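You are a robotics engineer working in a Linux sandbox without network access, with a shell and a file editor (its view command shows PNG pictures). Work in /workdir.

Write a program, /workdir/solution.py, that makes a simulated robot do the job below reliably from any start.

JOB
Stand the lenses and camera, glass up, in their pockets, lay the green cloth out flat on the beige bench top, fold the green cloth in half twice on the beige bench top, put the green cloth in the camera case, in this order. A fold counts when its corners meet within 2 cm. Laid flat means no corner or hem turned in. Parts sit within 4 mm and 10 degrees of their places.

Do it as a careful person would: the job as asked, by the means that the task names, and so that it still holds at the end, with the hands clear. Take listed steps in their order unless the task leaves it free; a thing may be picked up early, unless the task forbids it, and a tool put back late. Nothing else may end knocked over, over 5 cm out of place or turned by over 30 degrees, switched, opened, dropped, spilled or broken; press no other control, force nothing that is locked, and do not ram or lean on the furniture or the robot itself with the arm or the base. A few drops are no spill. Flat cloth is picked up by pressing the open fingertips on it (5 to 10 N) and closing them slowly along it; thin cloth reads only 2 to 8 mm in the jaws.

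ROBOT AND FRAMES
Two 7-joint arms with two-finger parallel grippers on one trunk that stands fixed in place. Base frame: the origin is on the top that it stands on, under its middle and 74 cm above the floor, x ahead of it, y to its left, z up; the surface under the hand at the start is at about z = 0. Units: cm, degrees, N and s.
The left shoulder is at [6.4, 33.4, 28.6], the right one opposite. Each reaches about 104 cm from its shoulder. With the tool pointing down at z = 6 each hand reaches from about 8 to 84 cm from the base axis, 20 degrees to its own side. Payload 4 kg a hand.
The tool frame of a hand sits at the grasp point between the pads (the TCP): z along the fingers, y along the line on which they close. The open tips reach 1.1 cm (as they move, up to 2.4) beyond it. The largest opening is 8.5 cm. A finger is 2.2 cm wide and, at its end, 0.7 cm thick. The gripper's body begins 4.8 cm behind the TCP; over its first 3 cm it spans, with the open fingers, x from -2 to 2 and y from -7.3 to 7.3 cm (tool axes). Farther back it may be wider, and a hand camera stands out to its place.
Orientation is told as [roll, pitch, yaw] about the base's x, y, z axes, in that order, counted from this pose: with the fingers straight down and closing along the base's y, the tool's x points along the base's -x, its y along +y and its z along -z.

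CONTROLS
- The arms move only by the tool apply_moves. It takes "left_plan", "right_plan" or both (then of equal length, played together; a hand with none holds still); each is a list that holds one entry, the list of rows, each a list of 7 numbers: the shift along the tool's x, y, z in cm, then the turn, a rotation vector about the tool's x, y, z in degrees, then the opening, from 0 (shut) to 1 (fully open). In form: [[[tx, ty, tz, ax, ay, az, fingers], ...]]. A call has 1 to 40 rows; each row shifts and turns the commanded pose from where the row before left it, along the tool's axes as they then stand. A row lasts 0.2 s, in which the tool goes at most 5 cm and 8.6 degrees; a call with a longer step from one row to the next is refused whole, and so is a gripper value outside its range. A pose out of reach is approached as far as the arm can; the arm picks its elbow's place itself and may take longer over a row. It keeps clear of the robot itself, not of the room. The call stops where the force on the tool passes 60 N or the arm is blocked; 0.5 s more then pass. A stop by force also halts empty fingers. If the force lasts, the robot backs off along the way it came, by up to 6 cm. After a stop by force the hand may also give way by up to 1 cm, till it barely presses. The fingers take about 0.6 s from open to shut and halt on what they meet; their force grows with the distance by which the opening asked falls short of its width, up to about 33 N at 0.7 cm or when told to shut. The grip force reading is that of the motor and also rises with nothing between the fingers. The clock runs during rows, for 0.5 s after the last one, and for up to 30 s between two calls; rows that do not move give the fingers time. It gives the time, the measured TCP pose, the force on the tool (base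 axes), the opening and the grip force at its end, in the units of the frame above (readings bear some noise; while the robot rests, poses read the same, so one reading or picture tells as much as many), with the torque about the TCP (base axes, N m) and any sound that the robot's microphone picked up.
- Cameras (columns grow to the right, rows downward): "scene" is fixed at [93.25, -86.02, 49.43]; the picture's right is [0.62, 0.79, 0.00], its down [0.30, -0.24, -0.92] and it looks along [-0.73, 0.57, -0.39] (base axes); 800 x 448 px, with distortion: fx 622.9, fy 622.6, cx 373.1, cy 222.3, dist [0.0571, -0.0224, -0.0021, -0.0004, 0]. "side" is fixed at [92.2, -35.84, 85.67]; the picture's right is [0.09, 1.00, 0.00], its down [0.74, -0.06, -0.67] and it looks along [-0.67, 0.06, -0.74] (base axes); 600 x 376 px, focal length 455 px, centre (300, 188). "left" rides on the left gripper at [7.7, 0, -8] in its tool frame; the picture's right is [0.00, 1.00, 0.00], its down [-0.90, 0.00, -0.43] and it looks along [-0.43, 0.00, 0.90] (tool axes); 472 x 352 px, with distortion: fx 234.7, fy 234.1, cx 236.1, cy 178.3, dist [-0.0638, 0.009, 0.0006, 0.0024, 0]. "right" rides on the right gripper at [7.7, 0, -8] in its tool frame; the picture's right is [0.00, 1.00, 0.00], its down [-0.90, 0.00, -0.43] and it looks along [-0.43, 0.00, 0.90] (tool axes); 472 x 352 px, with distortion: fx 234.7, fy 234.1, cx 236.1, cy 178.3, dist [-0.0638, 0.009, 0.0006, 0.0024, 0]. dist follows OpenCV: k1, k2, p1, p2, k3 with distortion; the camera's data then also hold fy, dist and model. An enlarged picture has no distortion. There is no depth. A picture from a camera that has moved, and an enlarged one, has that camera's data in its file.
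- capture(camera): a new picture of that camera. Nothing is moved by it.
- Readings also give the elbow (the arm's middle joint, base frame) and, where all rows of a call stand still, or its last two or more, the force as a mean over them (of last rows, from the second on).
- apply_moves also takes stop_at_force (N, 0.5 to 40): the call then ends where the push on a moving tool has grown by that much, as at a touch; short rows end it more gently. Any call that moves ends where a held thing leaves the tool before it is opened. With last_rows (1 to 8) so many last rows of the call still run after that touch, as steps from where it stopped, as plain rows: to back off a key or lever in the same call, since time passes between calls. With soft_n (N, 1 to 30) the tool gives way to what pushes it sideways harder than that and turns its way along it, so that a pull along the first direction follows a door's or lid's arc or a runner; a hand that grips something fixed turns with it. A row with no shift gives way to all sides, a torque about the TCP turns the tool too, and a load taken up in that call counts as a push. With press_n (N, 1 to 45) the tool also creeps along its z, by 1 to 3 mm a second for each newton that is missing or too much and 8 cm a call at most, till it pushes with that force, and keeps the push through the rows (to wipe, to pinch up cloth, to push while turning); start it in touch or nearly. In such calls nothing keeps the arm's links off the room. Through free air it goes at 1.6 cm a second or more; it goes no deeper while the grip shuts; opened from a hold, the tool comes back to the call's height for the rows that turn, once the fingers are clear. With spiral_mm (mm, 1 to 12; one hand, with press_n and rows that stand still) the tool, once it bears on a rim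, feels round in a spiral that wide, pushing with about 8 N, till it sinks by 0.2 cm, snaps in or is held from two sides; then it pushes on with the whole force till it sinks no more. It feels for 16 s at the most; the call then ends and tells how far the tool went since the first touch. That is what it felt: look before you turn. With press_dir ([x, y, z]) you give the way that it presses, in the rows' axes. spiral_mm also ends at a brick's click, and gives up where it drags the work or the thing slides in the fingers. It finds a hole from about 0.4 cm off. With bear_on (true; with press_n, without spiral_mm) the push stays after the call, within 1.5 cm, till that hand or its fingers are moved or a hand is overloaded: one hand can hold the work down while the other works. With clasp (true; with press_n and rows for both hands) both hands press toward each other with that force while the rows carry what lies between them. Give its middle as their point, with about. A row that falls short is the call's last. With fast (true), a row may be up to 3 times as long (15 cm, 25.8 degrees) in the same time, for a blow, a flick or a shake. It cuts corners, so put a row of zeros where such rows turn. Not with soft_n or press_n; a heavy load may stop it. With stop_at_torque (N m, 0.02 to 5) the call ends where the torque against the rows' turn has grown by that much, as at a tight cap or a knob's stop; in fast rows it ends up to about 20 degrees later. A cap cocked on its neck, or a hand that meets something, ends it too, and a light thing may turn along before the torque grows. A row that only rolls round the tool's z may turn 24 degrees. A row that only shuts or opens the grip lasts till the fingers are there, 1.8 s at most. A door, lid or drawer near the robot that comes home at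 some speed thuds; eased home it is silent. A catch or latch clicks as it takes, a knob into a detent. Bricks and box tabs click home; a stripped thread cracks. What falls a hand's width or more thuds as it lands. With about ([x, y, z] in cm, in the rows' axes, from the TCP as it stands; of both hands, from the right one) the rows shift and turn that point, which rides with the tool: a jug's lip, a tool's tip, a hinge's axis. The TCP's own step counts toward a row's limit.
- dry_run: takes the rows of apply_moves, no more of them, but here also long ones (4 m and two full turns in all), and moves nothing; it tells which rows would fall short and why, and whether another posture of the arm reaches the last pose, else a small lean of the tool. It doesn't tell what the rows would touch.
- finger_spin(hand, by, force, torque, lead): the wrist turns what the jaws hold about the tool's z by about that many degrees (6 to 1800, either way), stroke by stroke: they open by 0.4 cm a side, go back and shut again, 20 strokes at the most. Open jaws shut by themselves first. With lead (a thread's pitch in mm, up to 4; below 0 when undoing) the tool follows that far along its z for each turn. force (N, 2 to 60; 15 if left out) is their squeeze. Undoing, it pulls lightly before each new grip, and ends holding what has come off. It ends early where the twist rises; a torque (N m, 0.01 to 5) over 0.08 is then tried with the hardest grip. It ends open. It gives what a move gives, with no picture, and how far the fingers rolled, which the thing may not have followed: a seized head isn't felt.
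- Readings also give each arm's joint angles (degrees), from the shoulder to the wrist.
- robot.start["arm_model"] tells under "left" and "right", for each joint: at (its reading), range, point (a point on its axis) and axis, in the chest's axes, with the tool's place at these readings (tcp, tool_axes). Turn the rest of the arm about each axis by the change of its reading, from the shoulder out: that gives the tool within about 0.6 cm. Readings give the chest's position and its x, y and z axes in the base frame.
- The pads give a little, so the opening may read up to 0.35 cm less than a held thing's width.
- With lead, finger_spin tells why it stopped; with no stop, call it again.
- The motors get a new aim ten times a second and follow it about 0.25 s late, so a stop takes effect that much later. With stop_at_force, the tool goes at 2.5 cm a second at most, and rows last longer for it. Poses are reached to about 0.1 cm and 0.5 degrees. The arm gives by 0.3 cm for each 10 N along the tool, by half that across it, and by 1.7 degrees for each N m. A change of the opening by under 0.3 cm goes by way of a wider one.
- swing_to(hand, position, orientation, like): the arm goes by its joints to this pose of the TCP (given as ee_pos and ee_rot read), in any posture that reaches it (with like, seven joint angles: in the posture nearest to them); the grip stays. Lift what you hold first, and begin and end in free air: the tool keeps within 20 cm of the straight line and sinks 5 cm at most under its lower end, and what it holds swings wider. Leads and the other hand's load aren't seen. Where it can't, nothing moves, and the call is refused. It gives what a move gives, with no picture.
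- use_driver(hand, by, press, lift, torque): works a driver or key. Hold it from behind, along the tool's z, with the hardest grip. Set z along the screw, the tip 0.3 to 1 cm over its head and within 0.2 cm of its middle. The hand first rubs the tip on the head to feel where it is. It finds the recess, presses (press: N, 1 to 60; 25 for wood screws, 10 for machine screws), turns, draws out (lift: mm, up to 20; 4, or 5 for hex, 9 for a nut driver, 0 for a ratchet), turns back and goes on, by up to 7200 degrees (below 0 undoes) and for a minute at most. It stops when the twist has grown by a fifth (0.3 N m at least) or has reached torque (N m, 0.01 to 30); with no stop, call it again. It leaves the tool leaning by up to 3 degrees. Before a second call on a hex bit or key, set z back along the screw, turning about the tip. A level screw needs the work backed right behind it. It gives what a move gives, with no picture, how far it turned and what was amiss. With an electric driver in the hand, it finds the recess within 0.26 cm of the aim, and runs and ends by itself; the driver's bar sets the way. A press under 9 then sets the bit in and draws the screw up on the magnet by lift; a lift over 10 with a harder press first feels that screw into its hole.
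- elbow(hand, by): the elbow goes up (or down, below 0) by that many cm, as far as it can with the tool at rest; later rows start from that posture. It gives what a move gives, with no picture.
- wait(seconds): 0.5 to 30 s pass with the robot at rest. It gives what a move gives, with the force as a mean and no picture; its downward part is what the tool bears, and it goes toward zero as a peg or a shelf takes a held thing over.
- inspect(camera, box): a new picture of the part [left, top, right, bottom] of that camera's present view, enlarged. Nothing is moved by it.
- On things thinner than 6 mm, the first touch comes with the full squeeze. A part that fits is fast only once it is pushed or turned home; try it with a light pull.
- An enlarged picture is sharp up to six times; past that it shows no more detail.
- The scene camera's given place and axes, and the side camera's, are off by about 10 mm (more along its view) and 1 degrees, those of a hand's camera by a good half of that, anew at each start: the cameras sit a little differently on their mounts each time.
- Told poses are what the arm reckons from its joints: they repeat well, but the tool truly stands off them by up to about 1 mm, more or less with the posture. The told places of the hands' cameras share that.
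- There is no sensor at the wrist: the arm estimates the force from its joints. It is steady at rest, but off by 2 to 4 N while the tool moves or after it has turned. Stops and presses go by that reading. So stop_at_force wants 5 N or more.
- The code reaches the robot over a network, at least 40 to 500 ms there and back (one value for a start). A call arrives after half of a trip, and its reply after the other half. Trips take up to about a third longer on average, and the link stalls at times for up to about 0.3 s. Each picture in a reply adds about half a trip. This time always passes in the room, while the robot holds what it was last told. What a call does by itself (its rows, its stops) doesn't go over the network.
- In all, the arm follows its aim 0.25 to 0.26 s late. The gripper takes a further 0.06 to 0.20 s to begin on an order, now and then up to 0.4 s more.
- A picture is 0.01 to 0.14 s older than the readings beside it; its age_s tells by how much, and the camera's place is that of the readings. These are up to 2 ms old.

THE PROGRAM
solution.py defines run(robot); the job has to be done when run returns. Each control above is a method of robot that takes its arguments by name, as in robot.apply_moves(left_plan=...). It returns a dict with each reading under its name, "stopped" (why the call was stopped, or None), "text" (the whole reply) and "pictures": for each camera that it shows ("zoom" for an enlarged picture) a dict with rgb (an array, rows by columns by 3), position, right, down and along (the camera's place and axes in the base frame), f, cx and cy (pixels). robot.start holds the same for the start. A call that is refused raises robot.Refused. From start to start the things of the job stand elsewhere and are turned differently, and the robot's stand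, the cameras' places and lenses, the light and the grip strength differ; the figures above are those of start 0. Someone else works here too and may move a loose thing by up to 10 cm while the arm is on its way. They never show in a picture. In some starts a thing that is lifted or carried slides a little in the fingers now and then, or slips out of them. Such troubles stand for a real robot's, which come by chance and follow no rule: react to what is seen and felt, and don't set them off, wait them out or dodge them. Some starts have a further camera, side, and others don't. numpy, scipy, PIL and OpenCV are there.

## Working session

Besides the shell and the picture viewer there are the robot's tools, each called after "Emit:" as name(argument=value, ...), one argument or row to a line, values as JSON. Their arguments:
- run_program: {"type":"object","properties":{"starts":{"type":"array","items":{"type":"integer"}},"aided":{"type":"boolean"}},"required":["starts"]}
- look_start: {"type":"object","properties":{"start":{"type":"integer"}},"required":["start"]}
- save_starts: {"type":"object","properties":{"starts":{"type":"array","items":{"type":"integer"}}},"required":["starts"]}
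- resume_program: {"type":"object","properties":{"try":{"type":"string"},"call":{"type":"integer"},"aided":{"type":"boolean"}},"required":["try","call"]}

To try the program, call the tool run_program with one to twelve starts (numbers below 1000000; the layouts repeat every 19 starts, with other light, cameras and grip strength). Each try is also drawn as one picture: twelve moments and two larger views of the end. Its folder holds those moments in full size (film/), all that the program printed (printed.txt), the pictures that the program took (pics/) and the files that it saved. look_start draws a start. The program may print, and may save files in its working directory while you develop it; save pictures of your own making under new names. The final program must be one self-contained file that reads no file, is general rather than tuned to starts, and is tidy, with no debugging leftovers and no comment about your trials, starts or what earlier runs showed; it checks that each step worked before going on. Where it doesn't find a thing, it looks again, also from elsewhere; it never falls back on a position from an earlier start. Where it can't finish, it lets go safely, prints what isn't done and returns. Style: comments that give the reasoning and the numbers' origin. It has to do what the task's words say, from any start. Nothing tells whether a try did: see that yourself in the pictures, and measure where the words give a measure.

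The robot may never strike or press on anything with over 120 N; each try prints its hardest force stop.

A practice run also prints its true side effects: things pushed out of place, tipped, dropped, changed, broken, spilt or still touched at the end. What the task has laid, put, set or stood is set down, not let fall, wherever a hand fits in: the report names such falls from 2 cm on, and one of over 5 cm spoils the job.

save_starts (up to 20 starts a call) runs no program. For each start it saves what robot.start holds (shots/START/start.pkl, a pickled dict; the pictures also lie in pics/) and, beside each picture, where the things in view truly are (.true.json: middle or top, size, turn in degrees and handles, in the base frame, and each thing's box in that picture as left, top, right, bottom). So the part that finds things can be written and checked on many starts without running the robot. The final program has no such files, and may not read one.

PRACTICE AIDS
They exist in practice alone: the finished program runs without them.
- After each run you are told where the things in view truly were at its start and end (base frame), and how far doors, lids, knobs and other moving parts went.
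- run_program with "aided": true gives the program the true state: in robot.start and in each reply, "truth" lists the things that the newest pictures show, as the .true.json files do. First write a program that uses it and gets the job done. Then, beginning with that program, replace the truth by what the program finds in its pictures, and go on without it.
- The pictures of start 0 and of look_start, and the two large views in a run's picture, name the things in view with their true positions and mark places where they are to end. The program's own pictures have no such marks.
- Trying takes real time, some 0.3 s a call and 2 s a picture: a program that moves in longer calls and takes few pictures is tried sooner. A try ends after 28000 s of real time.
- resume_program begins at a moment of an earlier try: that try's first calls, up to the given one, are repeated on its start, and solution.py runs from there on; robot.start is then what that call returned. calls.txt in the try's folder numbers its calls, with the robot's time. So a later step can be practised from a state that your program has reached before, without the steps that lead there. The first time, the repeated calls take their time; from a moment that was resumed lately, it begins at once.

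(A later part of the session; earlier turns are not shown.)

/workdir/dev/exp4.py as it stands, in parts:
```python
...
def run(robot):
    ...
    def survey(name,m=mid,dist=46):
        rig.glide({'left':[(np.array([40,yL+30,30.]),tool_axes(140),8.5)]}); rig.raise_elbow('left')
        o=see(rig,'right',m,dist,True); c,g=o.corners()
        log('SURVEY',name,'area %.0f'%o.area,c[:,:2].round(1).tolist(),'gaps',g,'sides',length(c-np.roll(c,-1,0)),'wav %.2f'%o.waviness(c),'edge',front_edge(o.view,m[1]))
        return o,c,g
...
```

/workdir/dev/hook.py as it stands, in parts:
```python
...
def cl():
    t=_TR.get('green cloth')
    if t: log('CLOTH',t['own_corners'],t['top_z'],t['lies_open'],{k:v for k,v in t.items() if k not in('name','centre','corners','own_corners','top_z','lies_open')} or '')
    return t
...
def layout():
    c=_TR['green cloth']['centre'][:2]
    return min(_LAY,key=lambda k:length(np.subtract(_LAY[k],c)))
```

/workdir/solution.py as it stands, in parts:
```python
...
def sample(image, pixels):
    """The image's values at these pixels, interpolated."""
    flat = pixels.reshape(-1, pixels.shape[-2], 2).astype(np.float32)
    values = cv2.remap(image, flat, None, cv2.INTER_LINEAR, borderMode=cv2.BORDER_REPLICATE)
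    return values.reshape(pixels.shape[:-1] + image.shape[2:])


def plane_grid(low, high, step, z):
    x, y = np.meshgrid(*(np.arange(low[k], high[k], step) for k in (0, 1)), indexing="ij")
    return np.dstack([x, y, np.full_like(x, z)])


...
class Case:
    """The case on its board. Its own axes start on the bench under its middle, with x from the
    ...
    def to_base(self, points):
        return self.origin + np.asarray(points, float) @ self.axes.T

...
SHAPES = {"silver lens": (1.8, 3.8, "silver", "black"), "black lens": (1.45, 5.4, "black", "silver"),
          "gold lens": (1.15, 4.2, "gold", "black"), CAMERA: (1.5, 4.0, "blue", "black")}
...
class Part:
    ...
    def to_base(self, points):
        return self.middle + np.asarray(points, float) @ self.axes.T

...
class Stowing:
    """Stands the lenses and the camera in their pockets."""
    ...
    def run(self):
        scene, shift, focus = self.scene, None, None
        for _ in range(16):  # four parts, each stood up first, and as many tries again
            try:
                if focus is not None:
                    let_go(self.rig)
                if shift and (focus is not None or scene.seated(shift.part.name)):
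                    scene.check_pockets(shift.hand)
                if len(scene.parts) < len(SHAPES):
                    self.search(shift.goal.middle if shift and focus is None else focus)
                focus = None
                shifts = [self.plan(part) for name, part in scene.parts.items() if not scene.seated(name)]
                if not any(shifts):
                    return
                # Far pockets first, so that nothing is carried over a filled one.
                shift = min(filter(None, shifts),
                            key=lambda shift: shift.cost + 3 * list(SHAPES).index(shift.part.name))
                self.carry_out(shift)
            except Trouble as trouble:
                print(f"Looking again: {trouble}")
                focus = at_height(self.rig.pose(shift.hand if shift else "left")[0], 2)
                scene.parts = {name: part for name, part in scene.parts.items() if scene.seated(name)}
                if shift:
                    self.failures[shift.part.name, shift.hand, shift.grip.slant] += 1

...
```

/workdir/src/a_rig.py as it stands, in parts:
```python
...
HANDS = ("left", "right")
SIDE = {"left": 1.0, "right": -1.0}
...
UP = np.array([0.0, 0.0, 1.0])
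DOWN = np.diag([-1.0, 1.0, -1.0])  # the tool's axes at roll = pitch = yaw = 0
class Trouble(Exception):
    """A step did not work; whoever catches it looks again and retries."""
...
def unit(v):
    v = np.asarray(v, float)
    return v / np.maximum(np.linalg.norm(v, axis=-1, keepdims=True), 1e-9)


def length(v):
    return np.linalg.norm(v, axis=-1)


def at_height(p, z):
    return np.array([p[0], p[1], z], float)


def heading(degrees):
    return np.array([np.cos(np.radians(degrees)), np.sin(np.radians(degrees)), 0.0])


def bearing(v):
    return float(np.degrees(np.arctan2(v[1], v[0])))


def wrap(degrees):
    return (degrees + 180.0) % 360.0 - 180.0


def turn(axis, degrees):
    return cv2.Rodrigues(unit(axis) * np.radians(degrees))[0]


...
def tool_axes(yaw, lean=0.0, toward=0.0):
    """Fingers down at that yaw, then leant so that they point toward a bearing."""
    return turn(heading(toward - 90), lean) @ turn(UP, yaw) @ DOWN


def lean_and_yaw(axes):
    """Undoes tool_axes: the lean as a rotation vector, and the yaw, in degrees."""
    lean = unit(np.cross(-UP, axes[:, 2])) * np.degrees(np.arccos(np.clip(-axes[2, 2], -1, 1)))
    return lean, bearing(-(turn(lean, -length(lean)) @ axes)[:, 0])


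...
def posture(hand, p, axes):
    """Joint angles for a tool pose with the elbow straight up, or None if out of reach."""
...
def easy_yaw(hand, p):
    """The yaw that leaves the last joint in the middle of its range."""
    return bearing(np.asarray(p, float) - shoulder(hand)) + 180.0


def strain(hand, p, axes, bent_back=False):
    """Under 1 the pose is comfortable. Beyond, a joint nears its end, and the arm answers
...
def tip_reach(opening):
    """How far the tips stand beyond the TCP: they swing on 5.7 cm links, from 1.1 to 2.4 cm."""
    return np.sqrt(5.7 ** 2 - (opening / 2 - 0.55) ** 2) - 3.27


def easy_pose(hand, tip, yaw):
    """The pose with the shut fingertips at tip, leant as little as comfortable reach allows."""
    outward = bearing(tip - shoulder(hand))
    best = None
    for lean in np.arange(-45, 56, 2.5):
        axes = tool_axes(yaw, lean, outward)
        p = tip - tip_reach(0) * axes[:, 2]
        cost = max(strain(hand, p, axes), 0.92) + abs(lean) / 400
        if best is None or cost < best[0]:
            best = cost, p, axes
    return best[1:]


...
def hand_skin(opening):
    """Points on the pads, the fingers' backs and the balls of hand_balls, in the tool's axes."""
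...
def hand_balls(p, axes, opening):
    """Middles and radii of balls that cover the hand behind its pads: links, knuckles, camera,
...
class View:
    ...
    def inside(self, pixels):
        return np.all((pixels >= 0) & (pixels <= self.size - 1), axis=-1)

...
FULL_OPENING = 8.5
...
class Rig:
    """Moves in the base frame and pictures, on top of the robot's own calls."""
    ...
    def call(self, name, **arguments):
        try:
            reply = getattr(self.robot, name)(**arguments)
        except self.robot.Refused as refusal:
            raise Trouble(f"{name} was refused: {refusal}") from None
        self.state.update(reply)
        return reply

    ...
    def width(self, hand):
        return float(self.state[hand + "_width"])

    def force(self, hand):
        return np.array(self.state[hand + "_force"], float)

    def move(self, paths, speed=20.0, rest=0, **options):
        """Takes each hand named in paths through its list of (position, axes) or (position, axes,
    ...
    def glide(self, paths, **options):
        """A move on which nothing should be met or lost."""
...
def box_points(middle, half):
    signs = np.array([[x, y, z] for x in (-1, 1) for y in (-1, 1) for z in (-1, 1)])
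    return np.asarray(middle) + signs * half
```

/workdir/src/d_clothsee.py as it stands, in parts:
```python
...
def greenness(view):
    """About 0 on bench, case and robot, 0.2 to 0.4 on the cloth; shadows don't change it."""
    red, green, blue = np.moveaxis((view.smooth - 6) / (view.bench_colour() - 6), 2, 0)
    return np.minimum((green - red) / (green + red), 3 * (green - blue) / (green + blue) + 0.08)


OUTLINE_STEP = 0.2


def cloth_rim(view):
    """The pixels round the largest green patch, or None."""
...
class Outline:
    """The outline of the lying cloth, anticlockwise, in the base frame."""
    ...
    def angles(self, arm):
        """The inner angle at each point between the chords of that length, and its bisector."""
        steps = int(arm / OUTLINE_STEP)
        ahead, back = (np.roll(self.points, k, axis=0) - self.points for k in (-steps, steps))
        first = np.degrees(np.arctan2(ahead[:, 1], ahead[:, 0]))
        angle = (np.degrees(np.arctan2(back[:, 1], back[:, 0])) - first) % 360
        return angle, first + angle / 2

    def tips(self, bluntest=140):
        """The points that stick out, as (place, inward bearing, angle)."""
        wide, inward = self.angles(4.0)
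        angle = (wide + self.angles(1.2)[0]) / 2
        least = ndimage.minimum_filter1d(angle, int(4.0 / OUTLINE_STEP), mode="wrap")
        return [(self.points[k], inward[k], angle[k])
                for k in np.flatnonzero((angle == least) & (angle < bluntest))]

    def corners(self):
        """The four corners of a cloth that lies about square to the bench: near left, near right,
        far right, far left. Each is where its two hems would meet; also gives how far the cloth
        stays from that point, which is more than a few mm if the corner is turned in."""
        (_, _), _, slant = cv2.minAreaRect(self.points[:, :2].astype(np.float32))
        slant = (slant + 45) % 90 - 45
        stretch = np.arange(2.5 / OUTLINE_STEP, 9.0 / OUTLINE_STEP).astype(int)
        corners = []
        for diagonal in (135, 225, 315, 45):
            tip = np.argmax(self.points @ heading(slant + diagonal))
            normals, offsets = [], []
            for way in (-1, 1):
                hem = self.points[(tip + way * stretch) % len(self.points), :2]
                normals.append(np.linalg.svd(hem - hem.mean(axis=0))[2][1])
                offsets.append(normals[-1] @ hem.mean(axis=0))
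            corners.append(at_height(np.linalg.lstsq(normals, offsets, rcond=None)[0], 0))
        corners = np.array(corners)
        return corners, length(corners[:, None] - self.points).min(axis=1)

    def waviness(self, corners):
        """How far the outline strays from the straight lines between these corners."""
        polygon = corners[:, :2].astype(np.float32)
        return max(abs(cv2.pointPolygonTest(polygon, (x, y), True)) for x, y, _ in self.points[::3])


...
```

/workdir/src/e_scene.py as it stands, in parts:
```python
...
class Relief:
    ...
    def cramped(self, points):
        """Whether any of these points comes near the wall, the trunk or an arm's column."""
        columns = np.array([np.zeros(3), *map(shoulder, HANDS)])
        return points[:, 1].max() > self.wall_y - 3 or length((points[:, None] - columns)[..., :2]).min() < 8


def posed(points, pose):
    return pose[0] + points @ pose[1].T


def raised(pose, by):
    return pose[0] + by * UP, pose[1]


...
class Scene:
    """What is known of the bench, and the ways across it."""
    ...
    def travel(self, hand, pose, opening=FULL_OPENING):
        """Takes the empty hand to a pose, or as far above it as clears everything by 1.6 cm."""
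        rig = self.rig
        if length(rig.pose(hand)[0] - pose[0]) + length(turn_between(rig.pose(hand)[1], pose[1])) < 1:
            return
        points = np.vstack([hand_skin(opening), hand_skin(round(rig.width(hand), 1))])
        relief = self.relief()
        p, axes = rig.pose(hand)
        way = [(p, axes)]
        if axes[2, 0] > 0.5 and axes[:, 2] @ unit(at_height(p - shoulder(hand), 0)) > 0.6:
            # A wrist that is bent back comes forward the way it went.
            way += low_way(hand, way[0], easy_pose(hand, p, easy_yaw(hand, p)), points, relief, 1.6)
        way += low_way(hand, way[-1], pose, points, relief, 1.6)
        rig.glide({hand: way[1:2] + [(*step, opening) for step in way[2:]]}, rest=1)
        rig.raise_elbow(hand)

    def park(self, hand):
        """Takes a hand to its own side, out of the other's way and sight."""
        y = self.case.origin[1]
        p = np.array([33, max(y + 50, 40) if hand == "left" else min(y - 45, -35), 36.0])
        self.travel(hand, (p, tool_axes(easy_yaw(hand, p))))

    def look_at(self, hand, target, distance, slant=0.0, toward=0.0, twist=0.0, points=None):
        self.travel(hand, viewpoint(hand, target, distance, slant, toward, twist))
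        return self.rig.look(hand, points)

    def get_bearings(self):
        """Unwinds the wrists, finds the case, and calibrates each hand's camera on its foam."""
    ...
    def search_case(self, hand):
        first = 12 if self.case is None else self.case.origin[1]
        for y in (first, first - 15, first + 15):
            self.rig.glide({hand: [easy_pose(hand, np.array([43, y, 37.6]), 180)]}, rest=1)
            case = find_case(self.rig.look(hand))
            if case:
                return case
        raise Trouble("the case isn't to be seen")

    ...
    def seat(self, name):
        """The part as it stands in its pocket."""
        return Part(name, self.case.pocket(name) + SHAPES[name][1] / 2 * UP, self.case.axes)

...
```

View /workdir/dev/m.png

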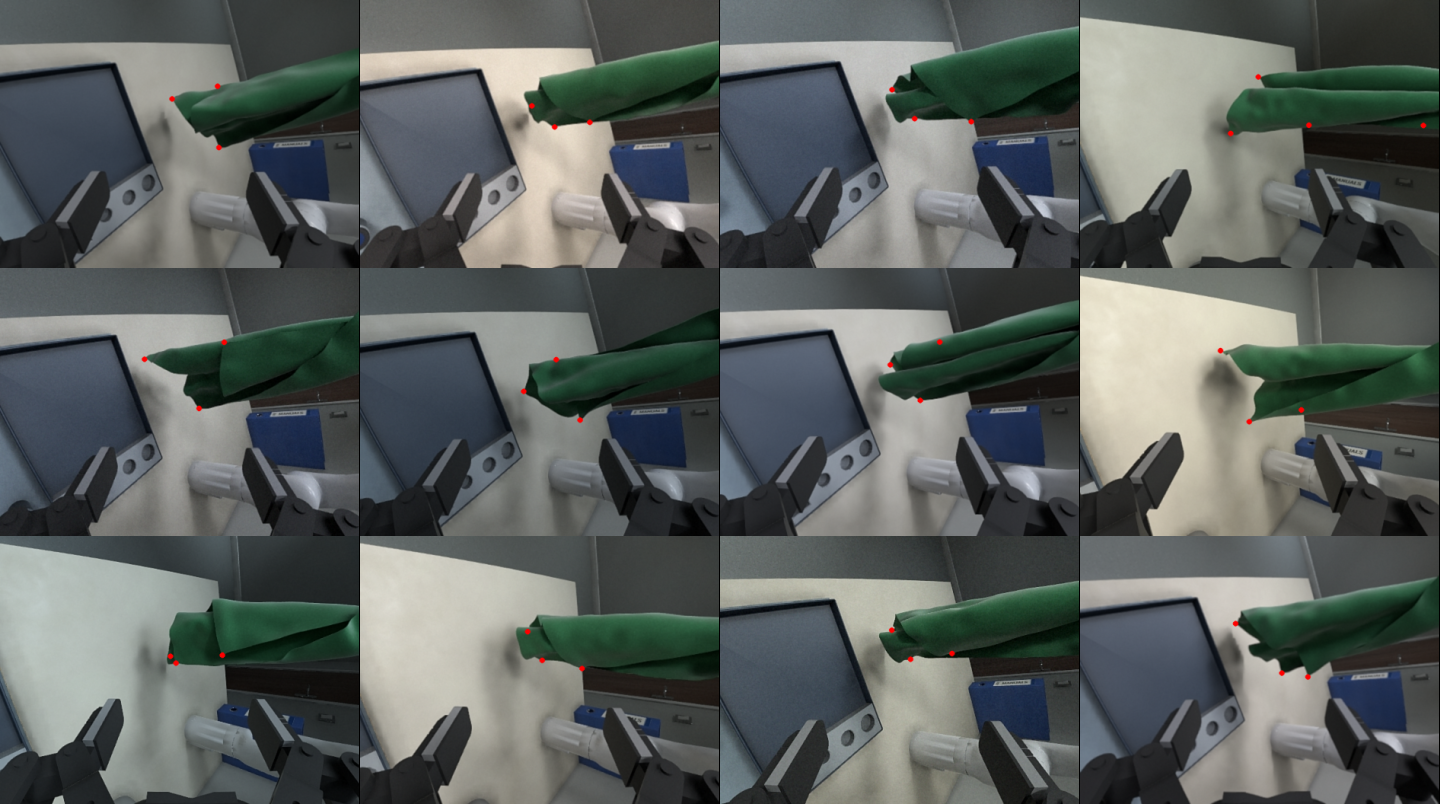

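```bash
cd /workdir
python3 - <<'EOF'
def sub(f,a,b):
    s=open(f).read(); assert s.count(a)==1,(f,a,s.count(a)); open(f,'w').write(s.replace(a,b))
sub('src/a_rig.py','''def easy_pose(hand, tip, yaw):
    """The pose with the shut fingertips at tip, leant as little as comfortable reach allows."""''','''def easy_pose(hand, tip, wanted):
    """The pose with the shut fingertips at tip, leant from the wanted axes as little as
    comfortable reach allows."""''')
sub('src/a_rig.py',"axes = tool_axes(yaw, lean, outward)\n        p = tip","axes = turn(heading(outward - 90), lean) @ wanted\n        p = tip")
sub('src/e_scene.py',"easy_pose(hand, p, easy_yaw(hand, p)), points","easy_pose(hand, p, tool_axes(easy_yaw(hand, p))), points")
sub('src/e_scene.py',"np.array([43, y, 37.6]), 180)","np.array([43, y, 37.6]), tool_axes(180))")
D='src/d_clothsee.py'
sub(D,'''        """The points that stick out, as (place, inward bearing, angle)."""''','''        """The points that stick out."""''')
sub(D,"return [(self.points[k], inward[k], angle[k])","return [Tip(self.points[k], inward[k], angle[k])")
sub(D,"OUTLINE_STEP = 0.2\n",'OUTLINE_STEP = 0.2\nTip = collections.namedtuple("Tip", "place inward angle")\n')
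sub(D,'''    def corners(self):''','''    def beside(self, place, along=0.0):
        """The point that lies so far along the outline from the one nearest to a place."""
        k = (length(self.points - place).argmin() + round(along / OUTLINE_STEP)) % len(self.points)
        angle, inward = self.angles(2.0)
        return Tip(self.points[k], inward[k], angle[k])

    def shift_in(self, view, spot):
        """How far a closer view has the outline round a spot shifted: by the arms' errors, a few
        mm. Raises Trouble if it shows something else there."""
        grid = plane_grid(spot[:2] - 8, spot[:2] + 8, 0.1, 0.15)
        pixels = view.pixels(grid)
        usable = view.inside(pixels) & (sample(cv2.dilate(view.fingers(), np.ones((9, 9))), pixels) == 0)
        green = sample(greenness(view), pixels) > 0.075
        before = np.zeros(np.add(green.shape, 20), np.uint8)
        cv2.fillPoly(before, [np.round(160 * (self.points - grid[0, 0] + 1)[:, 1::-1]).astype(np.int32)], 1, shift=4)
        wrong = 0.01 * cv2.matchTemplate(before.astype(np.float32), green.astype(np.float32), cv2.TM_SQDIFF,
                                         mask=usable.astype(np.float32))  # in cm2
        shifts = -plane_grid((-1, -1), (1.05, 1.05), 0.1, 0)
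        best = np.unravel_index((wrong + 1.5 * length(shifts)).argmin(), wrong.shape)
        print("shift_in", shifts[best], wrong[best], 0.01 * usable.sum())
        if wrong[best] > 0.002 * usable.sum():
            raise Trouble("the cloth isn't where it was")
        return shifts[best]

    def corners(self):''')
EOF
cat > src/g_pinch.py <<'EOF'


# ---------------------------------------------------------------- holding the cloth

# The fingers come down opening cm apart on a line with the bearing way, and meet at spot.
Pinch = collections.namedtuple("Pinch", "spot way opening at_edge")
HOVER = 5.0


def edge_pinch(place, inward, bite):
    """One finger holds the cloth down, bite cm inside its edge; the other sweeps the edge up to it."""
    return Pinch(place + bite * heading(inward), inward, bite + 1.4, True)


def ridge_pinch(spot, across, opening):
    """Both fingers stand on the cloth and push up a ridge between them."""
    return Pinch(spot, across, opening, False)


def clearance(balls, others):
    return (length(balls[0][:, None] - others[0]) - balls[1][:, None] - others[1]).min()


class Fingers:
    """Pinches the cloth, carries it and lets it go."""

    def __init__(self, scene):
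        self.scene, self.rig = scene, scene.rig

    def tip(self, hand):
        p, axes = self.rig.pose(hand)
        return p + tip_reach(0) * axes[:, 2]

    def holds(self, hand):
        """Shut on nothing, the fingers read 0.00 to 0.03 cm."""
        return self.rig.opening[hand] == 0 and self.rig.width(hand) > 0.04

    def poses(self, hand, pinch, relief):
        """Costs and poses for touching down, the cheapest first. The tool may only tilt about the
        line on which it closes, so that both fingers touch."""
        way = heading(pinch.way)
        middle = pinch.spot - pinch.at_edge * pinch.opening / 2 * way
        options = []
        for flip, tilt in itertools.product((90, -90), range(-48, 49, 4)):
            # 2 degrees of roll let the outer finger reach the bench beside the cloth.
            axes = turn(heading(pinch.way - 90), 2 * pinch.at_edge) @ turn(way, tilt) @ tool_axes(pinch.way + flip)
            p = middle - axes @ (-np.clip(5 * axes[2, 0], -0.7, 0.7), 0, tip_reach(pinch.opening))
            p[2] = self.scene.case.height(middle) - axes[2, 2] * tip_reach(pinch.opening) + 1.1 * abs(axes[2, 0])
            load = max(strain(hand, p + up * UP, axes) for up in (0, HOVER))
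            points = posed(hand_skin(round(pinch.opening, 1)), (p, axes))
            blocked = relief.room(points, 0.4) < -0.3 or relief.cramped(points)
            options.append((300 * max(load - 0.97, 0) + 2 * load + tilt ** 2 / 40 + 100 * blocked, (p, axes)))
        return sorted(options, key=lambda option: option[0])

    def plan(self, pinches):
        """The cost of these pinches, and poses for them that keep the two hands apart."""
        rig, relief = self.rig, self.scene.relief()
        options = []
        for hand in HANDS:
            if hand in pinches:
                options.append([(cost, pose, hand_balls(*pose, pinches[hand].opening))
                                for cost, pose in self.poses(hand, pinches[hand], relief)[:24]])
            else:
                options.append([(0, rig.pose(hand), hand_balls(*rig.pose(hand), rig.width(hand)))])
        cost, left, right = min(((left[0] + right[0] + 10 * max(3 - clearance(left[2], right[2]), 0), left[1], right[1])
                                 for left, right in itertools.product(*options)), key=lambda pair: pair[0])
        return cost, {"left": left, "right": right}

    def take(self, outline, pinches):
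        """Pinches the cloth with each hand named, the left first, after a close look from each."""
        cost, poses = self.plan(pinches)
        print("take", pinches, cost, [lean_and_yaw(poses[hand][1]) for hand in pinches])
        if cost > 80:
            raise Trouble("the cloth can't be reached there")
        hands = [hand for hand in HANDS if hand in pinches]
        for hand in hands[::-1]:
            p, axes = poses[hand]
            self.scene.travel(hand, (p + HOVER * UP, axes), round(pinches[hand].opening, 1))
            poses[hand] = p + outline.shift_in(self.rig.look(hand), pinches[hand].spot), axes
        for hand in hands:
            self.pinch(hand, pinches[hand], poses[hand])

    def pinch(self, hand, pinch, pose):
        rig, way = self.rig, heading(pinch.way)
        down = (-pose[1][2]).tolist()
        for deeper in (0.0, 0.5, 1.0):
            p = pose[0] + pinch.at_edge * deeper * way
            rig.glide({hand: [(p + 2.5 * UP, pose[1], pinch.opening), (p + 0.7 * UP, pose[1])]}, speed=10, rest=1)
            press = float(np.clip(8 + rig.force(hand)[2], 5, 13))  # 8 N over what it reads in free air
            rig.move({hand: [rig.pose(hand)]}, rest=6, press_n=press, press_dir=down)
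            p, axes = rig.pose(hand)
            # The tool backs off as the closing tips advance, and at an edge it follows the outer finger.
            p += pinch.at_edge * pinch.opening / 2 * way - (tip_reach(0) - tip_reach(pinch.opening)) * axes[:, 2]
            rig.move({hand: [(p, axes, 0.0)]}, speed=3, rest=1, press_n=press, press_dir=down)
            rig.move({hand: [raised(rig.pose(hand), 1.3)]}, speed=10)
            print("pinch", hand, rig.width(hand), self.tip(hand))
            if self.holds(hand):
                return
        raise Trouble(f"the {hand} hand gets no hold of the cloth")

    def carry(self, ways, speed=15, **options):
        """Takes each hand named through its list of (fingertips' place, wanted axes)."""
        self.rig.glide({hand: [easy_pose(hand, np.array(tip, float), axes) for tip, axes in way]
                        for hand, way in ways.items()}, speed=speed, **options)
        if not all(map(self.holds, ways)):
            raise Trouble("the cloth has slipped out")

    def release(self, hands, onward):
        """Opens the fingers and goes on a little the way they came, which wipes the pinched end
        down and outward."""
        rig = self.rig
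        rig.move({hand: [(*rig.pose(hand), 4.0)] for hand in hands}, speed=10, rest=1)
        rig.move({hand: [easy_pose(hand, self.tip(hand) + 2.5 * heading(onward) + up * UP, rig.pose(hand)[1])
                         for up in (0.3, 9)] for hand in hands}, speed=12)
EOF
cat > src/h_cloth.py <<'EOF'


# ---------------------------------------------------------------- spreading and folding the cloth

CLOTH = 35.1  # its side, measured lying flat
NEAR_LEFT, NEAR_RIGHT, FAR_RIGHT, FAR_LEFT = range(4)


class Folding:
    """Lays the cloth flat, folds it twice and puts it in the case.

    All of it is done by one move: hang the cloth from both hands in front of the bench and draw it
    in over the edge. What hangs is pulled straight by its own weight, so nothing can turn under."""

    CORNER_BITE, HEM_BITE, HEM_INSET, RIDGES, STRIP_TURN = 2.5, 1.6, 2.0, (3.0, 4.0), -30

    def __init__(self, scene):
        self.scene, self.rig, self.fingers = scene, scene.rig, Fingers(scene)
        # The work is done to the right of the board, where both arms reach.
        self.left_y = min(scene.case.board.to_base([0, Case.BOARD[0][1], 0])[1] - 2.5, -17)
        self.middle = np.array([25, scene.case.origin[1] - 60, 0])  # where to look first
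        self.edge_x = None

    def find_edge(self):
        for x, y in ((50, -20), (58, -12), (44, -26)):
            spot = np.array([x, self.left_y + y, 0])
            self.edge_x = front_edge(self.scene.look_at("right", spot, 44), spot[1])
            if self.edge_x:
                return
        raise Trouble("the bench's front edge isn't to be seen")

    def see(self, hand, middle, distance):
        """The outline in a picture from above that is about square to the bench, or None."""
        twist = wrap(180 - easy_yaw(hand, middle)) if hand == "right" else 0
        view = self.scene.look_at(hand, middle, distance, twist=twist)
        rim = cloth_rim(view)
        return None if rim is None else Outline(view, rim)

    def survey(self, distance=47):
        """The whole outline, wherever on the bench the cloth is."""
        self.scene.travel("left", (np.array([40, self.left_y + 32, 30]), tool_axes(140)))
        for shift in ((0, 0), (0, 25), (0, -25), (0, 50)):
            middle = self.middle + (*shift, 0)
            for _ in range(3):
                outline = self.see("right", middle - (1.5, 0, 0), distance)
                distance = 47
                if outline is None:
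                    break
                if not outline.cut_off and length(outline.middle - middle) < 6:
                    self.middle = outline.middle
                    return outline
                middle = outline.middle
        raise Trouble("the cloth isn't to be seen")

    def draw_in(self, axes, hang, inset, end_x, stretch_to=None, swerve=0):
        """Hangs what both hands hold in front of the bench, and draws it in till the left fingers
        are at end_x and inset cm inside the work place. With stretch_to, the hands first part till
        it is taut, that far at most. With swerve, it ends turned by that many degrees."""
        fingers = self.fingers
        tips = {hand: fingers.tip(hand) for hand in HANDS}
        span = length(tips["right"] - tips["left"])
        skew = wrap(bearing(tips["right"] - tips["left"]) + 90)
        y, out = self.left_y - inset, self.edge_x + 5

        def ways(*steps):
            return {hand: [(np.array(left) + (hand == "right") * span * heading(turned - 90),
                            turn(UP, turned) @ axes[hand]) for left, turned in steps] for hand in HANDS}

        rise = np.array([max(tips["left"][0], 36), min(tips["left"][1], y), min(hang + 2, 22)])
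        fingers.carry(ways((rise, skew), ((rise + (out, y, hang + 3)) / 2, skew / 2), ((out, y, hang + 3), 0)), rest=2)
        if stretch_to and stretch_to > span:
            span = stretch_to
            self.rig.move({"right": [easy_pose("right", *ways(((out, y, hang + 3), 0))["right"][0])]},
                          speed=2.5, stop_at_force=5)
            span = length(fingers.tip("right") - fingers.tip("left")) - 0.8
            print("stretched", span)
        self.hanging()
        straight = end_x + 3 if swerve else end_x + 6
        fingers.carry(ways(((out, y, min(0.45 * hang, 12)), 0), ((self.edge_x, y, 5), 0), ((straight, y, 3.5), 0),
                           (((straight + end_x) / 2, y, 3), swerve / 2), ((end_x, y, 1.8), swerve)))

    def hanging(self):
        pass

    def squared(self):
        """The tools' axes as they will be once the line between the hands is turned along y."""
        skew = bearing(self.fingers.tip("right") - self.fingers.tip("left")) + 90
        return {hand: turn(UP, -skew) @ self.rig.pose(hand)[1] for hand in HANDS}

    def take_tip(self, hand, outline, tips, bite):
        """Pinches the first of these tips that the hand can get at."""
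        for tip in tips:
            pinches = [(abs(off) / 4, edge_pinch(tip.place, tip.inward + off, bite)) for off in (0, 20, -20, 40, -40)]
            cost, pinch = min(((fine + self.fingers.plan({hand: pinch})[0], pinch) for fine, pinch in pinches),
                              key=lambda option: option[0])
            if cost < 60 and tip.place[0] < self.edge_x - 1:
                return self.fingers.take(outline, {hand: pinch})
        raise Trouble("no corner of the cloth can be got at")

    def upright(self, hand, yaw):
        """Fingers down, as near to that yaw as is comfortable over the whole work place."""
        easy = easy_yaw(hand, (42, self.left_y - 17 + 16 * SIDE[hand], 0))
        return tool_axes(easy + np.clip(wrap(yaw - easy), -75, 75))

    def shake_out(self, outline):
        """Gets two neighbouring corners into the hands and lays the cloth out roughly.

        Hung from a point of its hem, its lowest point is a corner. Hung from both, its lowest point
        is a neighbour of that corner."""
        fingers = self.fingers
        tips = sorted(outline.tips(), key=lambda tip: tip.angle / 10 - length(tip.place - outline.middle)
                      - 0.3 * tip.place[0])
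        if outline.area > 450:  # its tips are corners; hung from two opposite ones, the others hang together
            tips = [outline.beside(tip.place, along) for tip in tips for along in (7, -7)]
        self.take_tip("right", outline, tips, 3.0)

        y = self.left_y - 4
        trailing = tool_axes(165, 15, 90)
        for run_up in (0, 4, -3):
            # It hangs 39 to 47 cm. The tail lands on a shallow slope, so that it trails.
            fingers.carry({"right": [((max(fingers.tip("right")[0], 34), fingers.tip("right")[1] + 5, 33), trailing),
                                     ((44, y + 11, 49), trailing)]}, speed=20, rest=2)
            self.hanging()
            fingers.carry({"right": [((43, y - 15, 37 - run_up), trailing), ((40, y - 40, 4), trailing)]})
            outline = self.see("left", np.array([42, y - 8, 0]), 36)
            if outline is None:
                raise Trouble("the cloth's tail isn't to be seen")
            tail = max(outline.tips(180), key=lambda tip: tip.place[1] - tip.angle / 20)
            print("tail", tail)
            if tail.angle < 102:
                break
        self.take_tip("left", outline, [tail], self.CORNER_BITE)
        axes = {hand: self.upright(hand, lean_and_yaw(axes)[1]) for hand, axes in self.squared().items()}
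        self.draw_in(axes, 32, 2.5, 23, stretch_to=40)
        fingers.release(["right"], 180)

        self.middle = np.array([40, self.left_y - CLOTH / 2, 0])
        outline = self.see("right", self.middle + (2, -3, 0), 38)
        if outline is None:
            raise Trouble("the cloth isn't to be seen")
        apex = max(outline.tips(180), key=lambda tip: tip.place[0] - tip.angle / 20)
        print("apex", apex, length(apex.place - fingers.tip("left")))
        if apex.angle > 108 or not 27 < length(apex.place - fingers.tip("left")) < 37:
            raise Trouble("the lowest point wasn't the next corner")
        self.take_tip("right", outline, [apex], self.CORNER_BITE)
        axes["right"] = self.upright("right", lean_and_yaw(self.squared()["right"])[1])
        self.draw_in(axes, CLOTH - 1, 2.5, 22.5, stretch_to=CLOTH - 1.4 * self.CORNER_BITE + 1.5)
        fingers.release(HANDS, 180)

    def lay_by_hem(self, outline):
        """Lays the cloth again, held by its far hem, which the last laying left straight."""
        corners, gaps = outline.corners()
        hem = corners[FAR_RIGHT] - corners[FAR_LEFT]
        # The fingers keep off a corner or side that is turned in, or they would crease it so.
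        insets = self.HEM_INSET + np.maximum(1.4 * gaps - 0.7, 0) + max(CLOTH - 0.7 - length(hem), 0)
        self.fingers.take(outline, {
            hand: edge_pinch(outline.beside(corners[k] + SIDE[hand] * insets[k] * unit(hem)).place,
                             bearing(hem) - 90, self.HEM_BITE)
            for hand, k in (("left", FAR_LEFT), ("right", FAR_RIGHT))})
        end_x = self.edge_x - 1.2 - CLOTH + self.HEM_BITE
        self.draw_in(self.squared(), CLOTH - self.HEM_BITE, insets[FAR_LEFT], end_x)
        self.fingers.release(HANDS, 180)
        self.middle = np.array([self.edge_x - 1.2 - CLOTH / 2, self.left_y - CLOTH / 2, 0])

    def fold(self, outline, ends, opening, inset, end_x, swerve=0):
        """Lifts the line between these two points of the outline, the left hand's first. Both
        halves then hang from it, corner to corner, and are laid down together."""
        line = ends[1] - ends[0]
        self.fingers.take(outline, {hand: ridge_pinch(end + SIDE[hand] * inset * unit(line), bearing(line) + 90, opening)
                                    for hand, end in zip(HANDS, ends)})
        self.draw_in(self.squared(), (CLOTH - opening) / 2, inset + 0.5, end_x, swerve=swerve)
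        self.middle = at_height(sum(map(self.fingers.tip, HANDS)) / 2 + (CLOTH / 4 - opening / 2) * heading(swerve), 0)
        self.fingers.release(HANDS, 180 + swerve)

    def put_down(self):
        """After trouble: brings what the hands still hold over the work place, and lets go of it."""
        fingers, rig = self.fingers, self.rig
        tips = {hand: fingers.tip(hand) for hand in HANDS if fingers.holds(hand)}
        if tips and max(tip[2] for tip in tips.values()) > 3.5:
            x, y, z = np.max(list(tips.values()), axis=0)
            aside = min(self.left_y - (4 if len(tips) == 2 else 10) - y, 0)
            rig.move({hand: [easy_pose(hand, at_height(tip + (to_x - x, aside, 0), height), rig.pose(hand)[1])
                             for to_x, height in ((x, max(z, 8)), (45, max(z, 8)), (30, 3))]
                      for hand, tip in tips.items()}, speed=15)
        for hand in HANDS:
            if rig.opening[hand] < FULL_OPENING:
                fingers.release([hand], 180)
EOF
cat > dev/exp6.py <<'EOF'

class X(Folding):
    def hanging(self):
        self.rig.call('capture',camera='scene'); cl()
    def look(self,name,d=47):
        o=self.survey(d); cl(); c,g=o.corners()
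        log('SURVEY',name,'area %.0f'%o.area,c[:,:2].round(1).tolist(),'gaps',g,'sides',length(c-np.roll(c,-1,0)),'wav %.2f'%o.waviness(c))
        return o,c,g
def run(robot):
    import traceback
    try: go(robot)
    except Exception: log('EXC',traceback.format_exc())
def go(robot):
    for t in robot.start.get('truth',[]):
        if 'centre' in t: _TR[t['name']]=t
    rig=Rig(robot); scene=Scene(rig); scene.get_bearings(); f=X(scene); F=f.fingers
    scene.park('left'); f.find_edge(); log('edge',f.edge_x)
    o,c,g=f.look('heap',40)
    i=layout()%12
    f.CORNER_BITE=(2.0,2.5,3.0)[i%3]; f.HEM_INSET=(1.8,3.0)[i%2]; R1=(3.0,4.0)[i//2%2]
    F2,R2,T=[('a',4,2),('a',6,4),('c',4,2),('b',5,3),('a',4,4),('c',4,3),('a',6,2),('b',7,1),('c',4,4),('a',5,1),('b',4,2),('a',3,3)][i]
    log('VARIANT',f.CORNER_BITE,f.HEM_INSET,R1,F2,R2,T)
    shakes=lays=0
    while True:
        try:
            if o.area>950 and g[2:].max()<3.5 and 30<length(c[2]-c[3])<37:
                if lays and (lays>1 or o.area>1185 and g.max()<1.5): break
                lays+=1; f.lay_by_hem(o); name='flat'
            else:
                shakes+=1
                if shakes>2: return
                f.shake_out(o); name='rough'
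        except Trouble as t:
            log('Looking again',t); f.put_down(); name='trouble'
        o,c,g=f.look(name)
    for k in range(4): rig.look('right',box_points(c[k],[5,5,0]))
    f.fold(o,((c[0]+c[3])/2,(c[1]+c[2])/2),R1,2.2,39,-30 if F2!='b' else 0)
    o,c,g=f.look('fold1',40)
    ends=((c[0]+c[1])/2,(c[2]+c[3])/2); u=unit(ends[1]-ends[0]); out=f.edge_x+5
    def one(axes,hang,y,end_x,z=0):
        t=F.tip('right'); a=rig.pose('right')[1]
        F.carry({'right':[(at_height(t,hang+3+z),a),((out,y,hang+3+z),axes)]},rest=2); f.hanging()
        F.carry({'right':[((out,y,7+z),axes),((f.edge_x,y,5+z),axes),((end_x+6,y,3.5+z),axes),((end_x,y,1.8+z/2),axes)]})
        F.release(['right'],180)
    if F2=='a': f.fold(o,ends,R2,2.2,37)
    if F2=='c':
        F.take(o,{'left':ridge_pinch(ends[0]+2*u,bearing(u)+90,R2),'right':edge_pinch(ends[1],bearing(-u),2.8)})
        f.draw_in(f.squared(),16,2.7,37); F.release(HANDS,180)
    if F2=='b':
        F.take(o,{'right':ridge_pinch(c.mean(0),bearing(u)+90,R2)})
        one(tool_axes(90),15.5,f.left_y-10,37)
    f.middle=np.array([44,f.left_y-9.5,0])
    o,c,g=f.look('fold2',28)
    u=unit(c[1]-c[0]); inward=bearing(u)+90; bay=scene.case.to_base([3.4,0,1.3]); mid=o.beside((c[0]+c[1])/2).place
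    if T in (1,3):
        scene.park('left')
        F.take(o,{'right':ridge_pinch(mid+1.3*heading(inward),bearing(u),4.0) if T==1 else edge_pinch(mid,inward,2.0)})
        one(turn(UP,-inward)@rig.pose('right')[1],16.5,bay[1],bay[0]-6.5,3)
    else:
        P={h:o.beside(c[k]+SIDE[h]*2.3*u).place for h,k in (('left',0),('right',1))}
        F.take(o,{h:edge_pinch(P[h],inward,2.0) if T==2 else ridge_pinch(P[h]+2.9*heading(inward),inward,4.0) for h in HANDS})
        ax=f.squared(); span=length(F.tip('left')-F.tip('right'))
        F.carry({h:[(at_height(F.tip(h),22),rig.pose(h)[1]),((out,bay[1]+SIDE[h]*span/2,22),ax[h])] for h in HANDS},rest=2); f.hanging()
        F.carry({h:[((x,bay[1]+SIDE[h]*span/2,z),ax[h]) for x,z in ((out,10),(f.edge_x,8),(bay[0],6.5),(bay[0]-6.5,3.3))] for h in HANDS})
        F.release(HANDS,0)
    scene.park('left'); f.see('right',bay,30); cl(); log('END')
EOF
cat > dev/mock.py <<'EOF'
# kinematic stand-in: checks that the cloth code runs, and its strain / clearance along every row
import sys,os; os.chdir('/tmp')
src=open('/workdir/solution.py').read(); exec(compile(src,'solution.py','exec'))
import builtins; P=builtins.print
CY=float(sys.argv[1]); LAY=int(sys.argv[2]); layout=lambda:LAY
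def log(*a):
    if str(a[0]).startswith(('EXC','Look','VARI','END','The','Not','All')) or len(sys.argv)>3: P(*a)
print=log
class R:
    class Refused(Exception): pass
    def __init__(s):
        s.p={'left':(np.array([33,41,36.]),tool_axes(190)),'right':(np.array([33,-54,36.]),tool_axes(140))}; s.w={h:8.5 for h in HANDS}
        pic=dict(rgb=np.zeros((352,472,3),np.uint8),f=235,cx=236,cy=176); s.pics={'left':pic,'right':pic,'zoom':pic}; s.start=s.st(); s.n=0
    def st(s):
        d=dict(stopped=None,text='',clock=0,pictures=s.pics)
        for h in HANDS: d.update({h+'_ee_pos':s.p[h][0],h+'_ee_rot':Rotation.from_matrix(s.p[h][1]@DOWN).as_euler('xyz',degrees=True),h+'_width':max(s.w[h],.2),h+'_force':np.zeros(3),h+'_elbow':[0,0,99],h+'_gripper_force':0})
        return d
    def capture(s,**k): return s.st()
    inspect=capture
    def apply_moves(s,**k):
        n=len(next(v for a,v in k.items() if a.endswith('plan'))[0]); worst={h:0 for h in HANDS}; gap=99; room=99; s.n+=1; q={}
        for i in range(n):
            for h in HANDS:
                if h+'_plan' in k:
                    r=np.array(k[h+'_plan'][0][i]); p,a=s.p[h]; assert length(r[:3])<=5 and length(r[3:6])<=8.6,r
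                    s.p[h]=p+a@r[:3],a@turn(r[3:6],length(r[3:6])); s.w[h]=r[6]*8.5
                    if strain(h,*s.p[h])>worst[h]: worst[h]=strain(h,*s.p[h]); q[h]=(s.p[h][0].round(),np.round(posture(h,*s.p[h])) if worst[h]<9 else None)
                    room=min(room,REL.room(posed(hand_skin(round(s.w[h],1)),s.p[h]),0.2))
            gap=min(gap,clearance(*[hand_balls(*s.p[h],s.w[h]) for h in HANDS]))
        if max(worst.values())>1.02 or gap<2 or room<-0.1:
            import traceback
            P('  !',s.n,[f.name for f in traceback.extract_stack()[3:-4]][-4:],{h:(round(w,2),*q[h]) for h,w in worst.items() if w>1.02},'gap %.1f room %.1f'%(gap,room))
        return s.st()
Rig.look=_look
def gb(self):
    global REL
    self.case=Case(36.5,CY,0); self.parts={n:self.seat(n) for n in SHAPES}; REL=self.relief()
Scene.get_bearings=gb; Scene.check_pockets=Scene.measure_case=lambda *a:None; Stowing.run=lambda s:None
front_edge=lambda *a:57.5
Outline.shift_in=lambda *a:np.zeros(3)
class FV:
    size=np.array([9999,9999])
    def on_plane(s,r,z): return np.c_[r-200,np.zeros(len(r))]
def poly(c):
    c=np.array(c,float)[:,:2]; return Outline(FV(),np.vstack([np.linspace(a,b,int(length(b-a)*10),endpoint=False) for a,b in zip(c,np.roll(c,-1,0))])+200)
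S=dict(n=0,poly=[(15,CY-70),(30,CY-72),(40,CY-60),(22,CY-56)])
_rel=Fingers.release
def rel(self,hands,*a,**k):
    l,r=self.tip('left'),self.tip('right'); u=unit(at_height(r-l,0)); w=np.cross(UP,u); S['n']+=1; n=S['n']; m=(l+r)/2
    if len(hands)==1 and n>1: m=r; u=heading(-90); w=heading(0)
    W,D=(35.1,35.1) if n<4 else (35.1,17.4) if n==4 else (17.4,17.2)
    S['poly']=[l,r,l+20*u+27*w] if n==1 else [m+a*W/2*u+(b*D-1.6)*w for a,b in ((-1,0),(1,0),(1,1),(-1,1))]
    _rel(self,hands,*a,**k)
Fingers.release=rel
_see=Folding.see; cloth_rim=lambda v:None
def see(self,hand,m,d):
    _see(self,hand,m,d)
    if hand=='left': t=self.fingers.tip('right'); return poly([t,t+(7,32,0),t+(2,38,0),t+(-4,32,0)])
    return poly(S['poly'])
Folding.see=see
run(R())
EOF
cat src/*.py dev/hook.py dev/exp6.py > solution.py; export OMP_NUM_THREADS=1; for a in "-9 0" "21 2" "-9 7"; do python3 dev/mock.py $a 2>&1 | cut -c1-260; done
```

```text
VARIANT 2.0 1.8 3.0 a 4 2
  ! 33 ['shake_out', 'rel', 'release'] {'left': (np.float64(1.04), array([ 20., -25.,   4.]), array([ 77.,  45.,   0., 100.,   4.,  13., -82.]))} gap 23.1 room 1.0
  ! 95 ['carry', 'glide'] {} gap 2.0 room 1.6
  ! 96 ['rel', 'release'] {} gap 2.0 room 1.6
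  ! 97 ['rel', 'release'] {} gap 2.0 room 1.8
  ! 98 ['park', 'travel', 'glide'] {} gap 2.0 room 10.8
END
VARIANT 3.0 1.8 4.0 c 4 2
  ! 69 ['take', 'travel', 'glide'] {} gap 0.8 room 5.0
  ! 70 ['take', 'pinch', 'glide'] {} gap -0.9 room 0.7
  ! 71 ['take', 'pinch'] {} gap -0.9 room 0.7
  ! 72 ['take', 'pinch'] {} gap -0.8 room 0.6
  ! 73 ['take', 'pinch'] {} gap -0.7 room 2.0
  ! 74 ['take', 'pinch', 'glide'] {} gap -0.2 room 0.6
  ! 75 ['take', 'pinch'] {} gap 2.0 room 0.6
  ! 76 ['take', 'pinch'] {} gap 0.8 room 0.5
  ! 77 ['take', 'pinch'] {} gap -0.3 room 2.0
  ! 78 ['draw_in', 'carry', 'glide'] {} gap -0.7 room 4.6
  ! 79 ['draw_in', 'carry', 'glide'] {} gap -0.5 room 1.6
  ! 80 ['rel', 'release'] {} gap -0.5 room 1.6
  ! 81 ['rel', 'release'] {} gap -0.5 room 1.9
  ! 82 ['look', 'survey', 'travel', 'glide'] {} gap -0.5 room 10.7
  ! 99 ['see', 'look_at', 'travel', 'glide'] {'right': (np.float64(1.04), array([35., 16., 16.]), array([  58.,   30.,    0.,  103.,   -3.,   22., -127.]))} gap 38.3 room 10.1
END
VARIANT 2.5 3.0 4.0 b 7 1
  ! 16 ['shake_out', 'take_tip', 'take', 'pinch'] {'left': (np.float64(1.05), array([ 42., -32.,   3.]), array([ 62.,  78.,   0.,  19.,   2.,  80., -60.]))} gap 24.3 room 0.6
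  ! 17 ['shake_out', 'take_tip', 'take', 'pinch'] {'left': (np.float64(1.07), array([ 42., -32.,   4.]), array([ 62.,  77.,   0.,  18.,   2.,  81., -60.]))} gap 24.1 room 2.0
  ! 33 ['shake_out', 'rel', 'release'] {'left': (np.float64(1.04), array([ 20., -25.,   4.]), array([ 77.,  45.,   0., 100.,   4.,  13., -82.]))} gap 22.4 room 1.0
END
```

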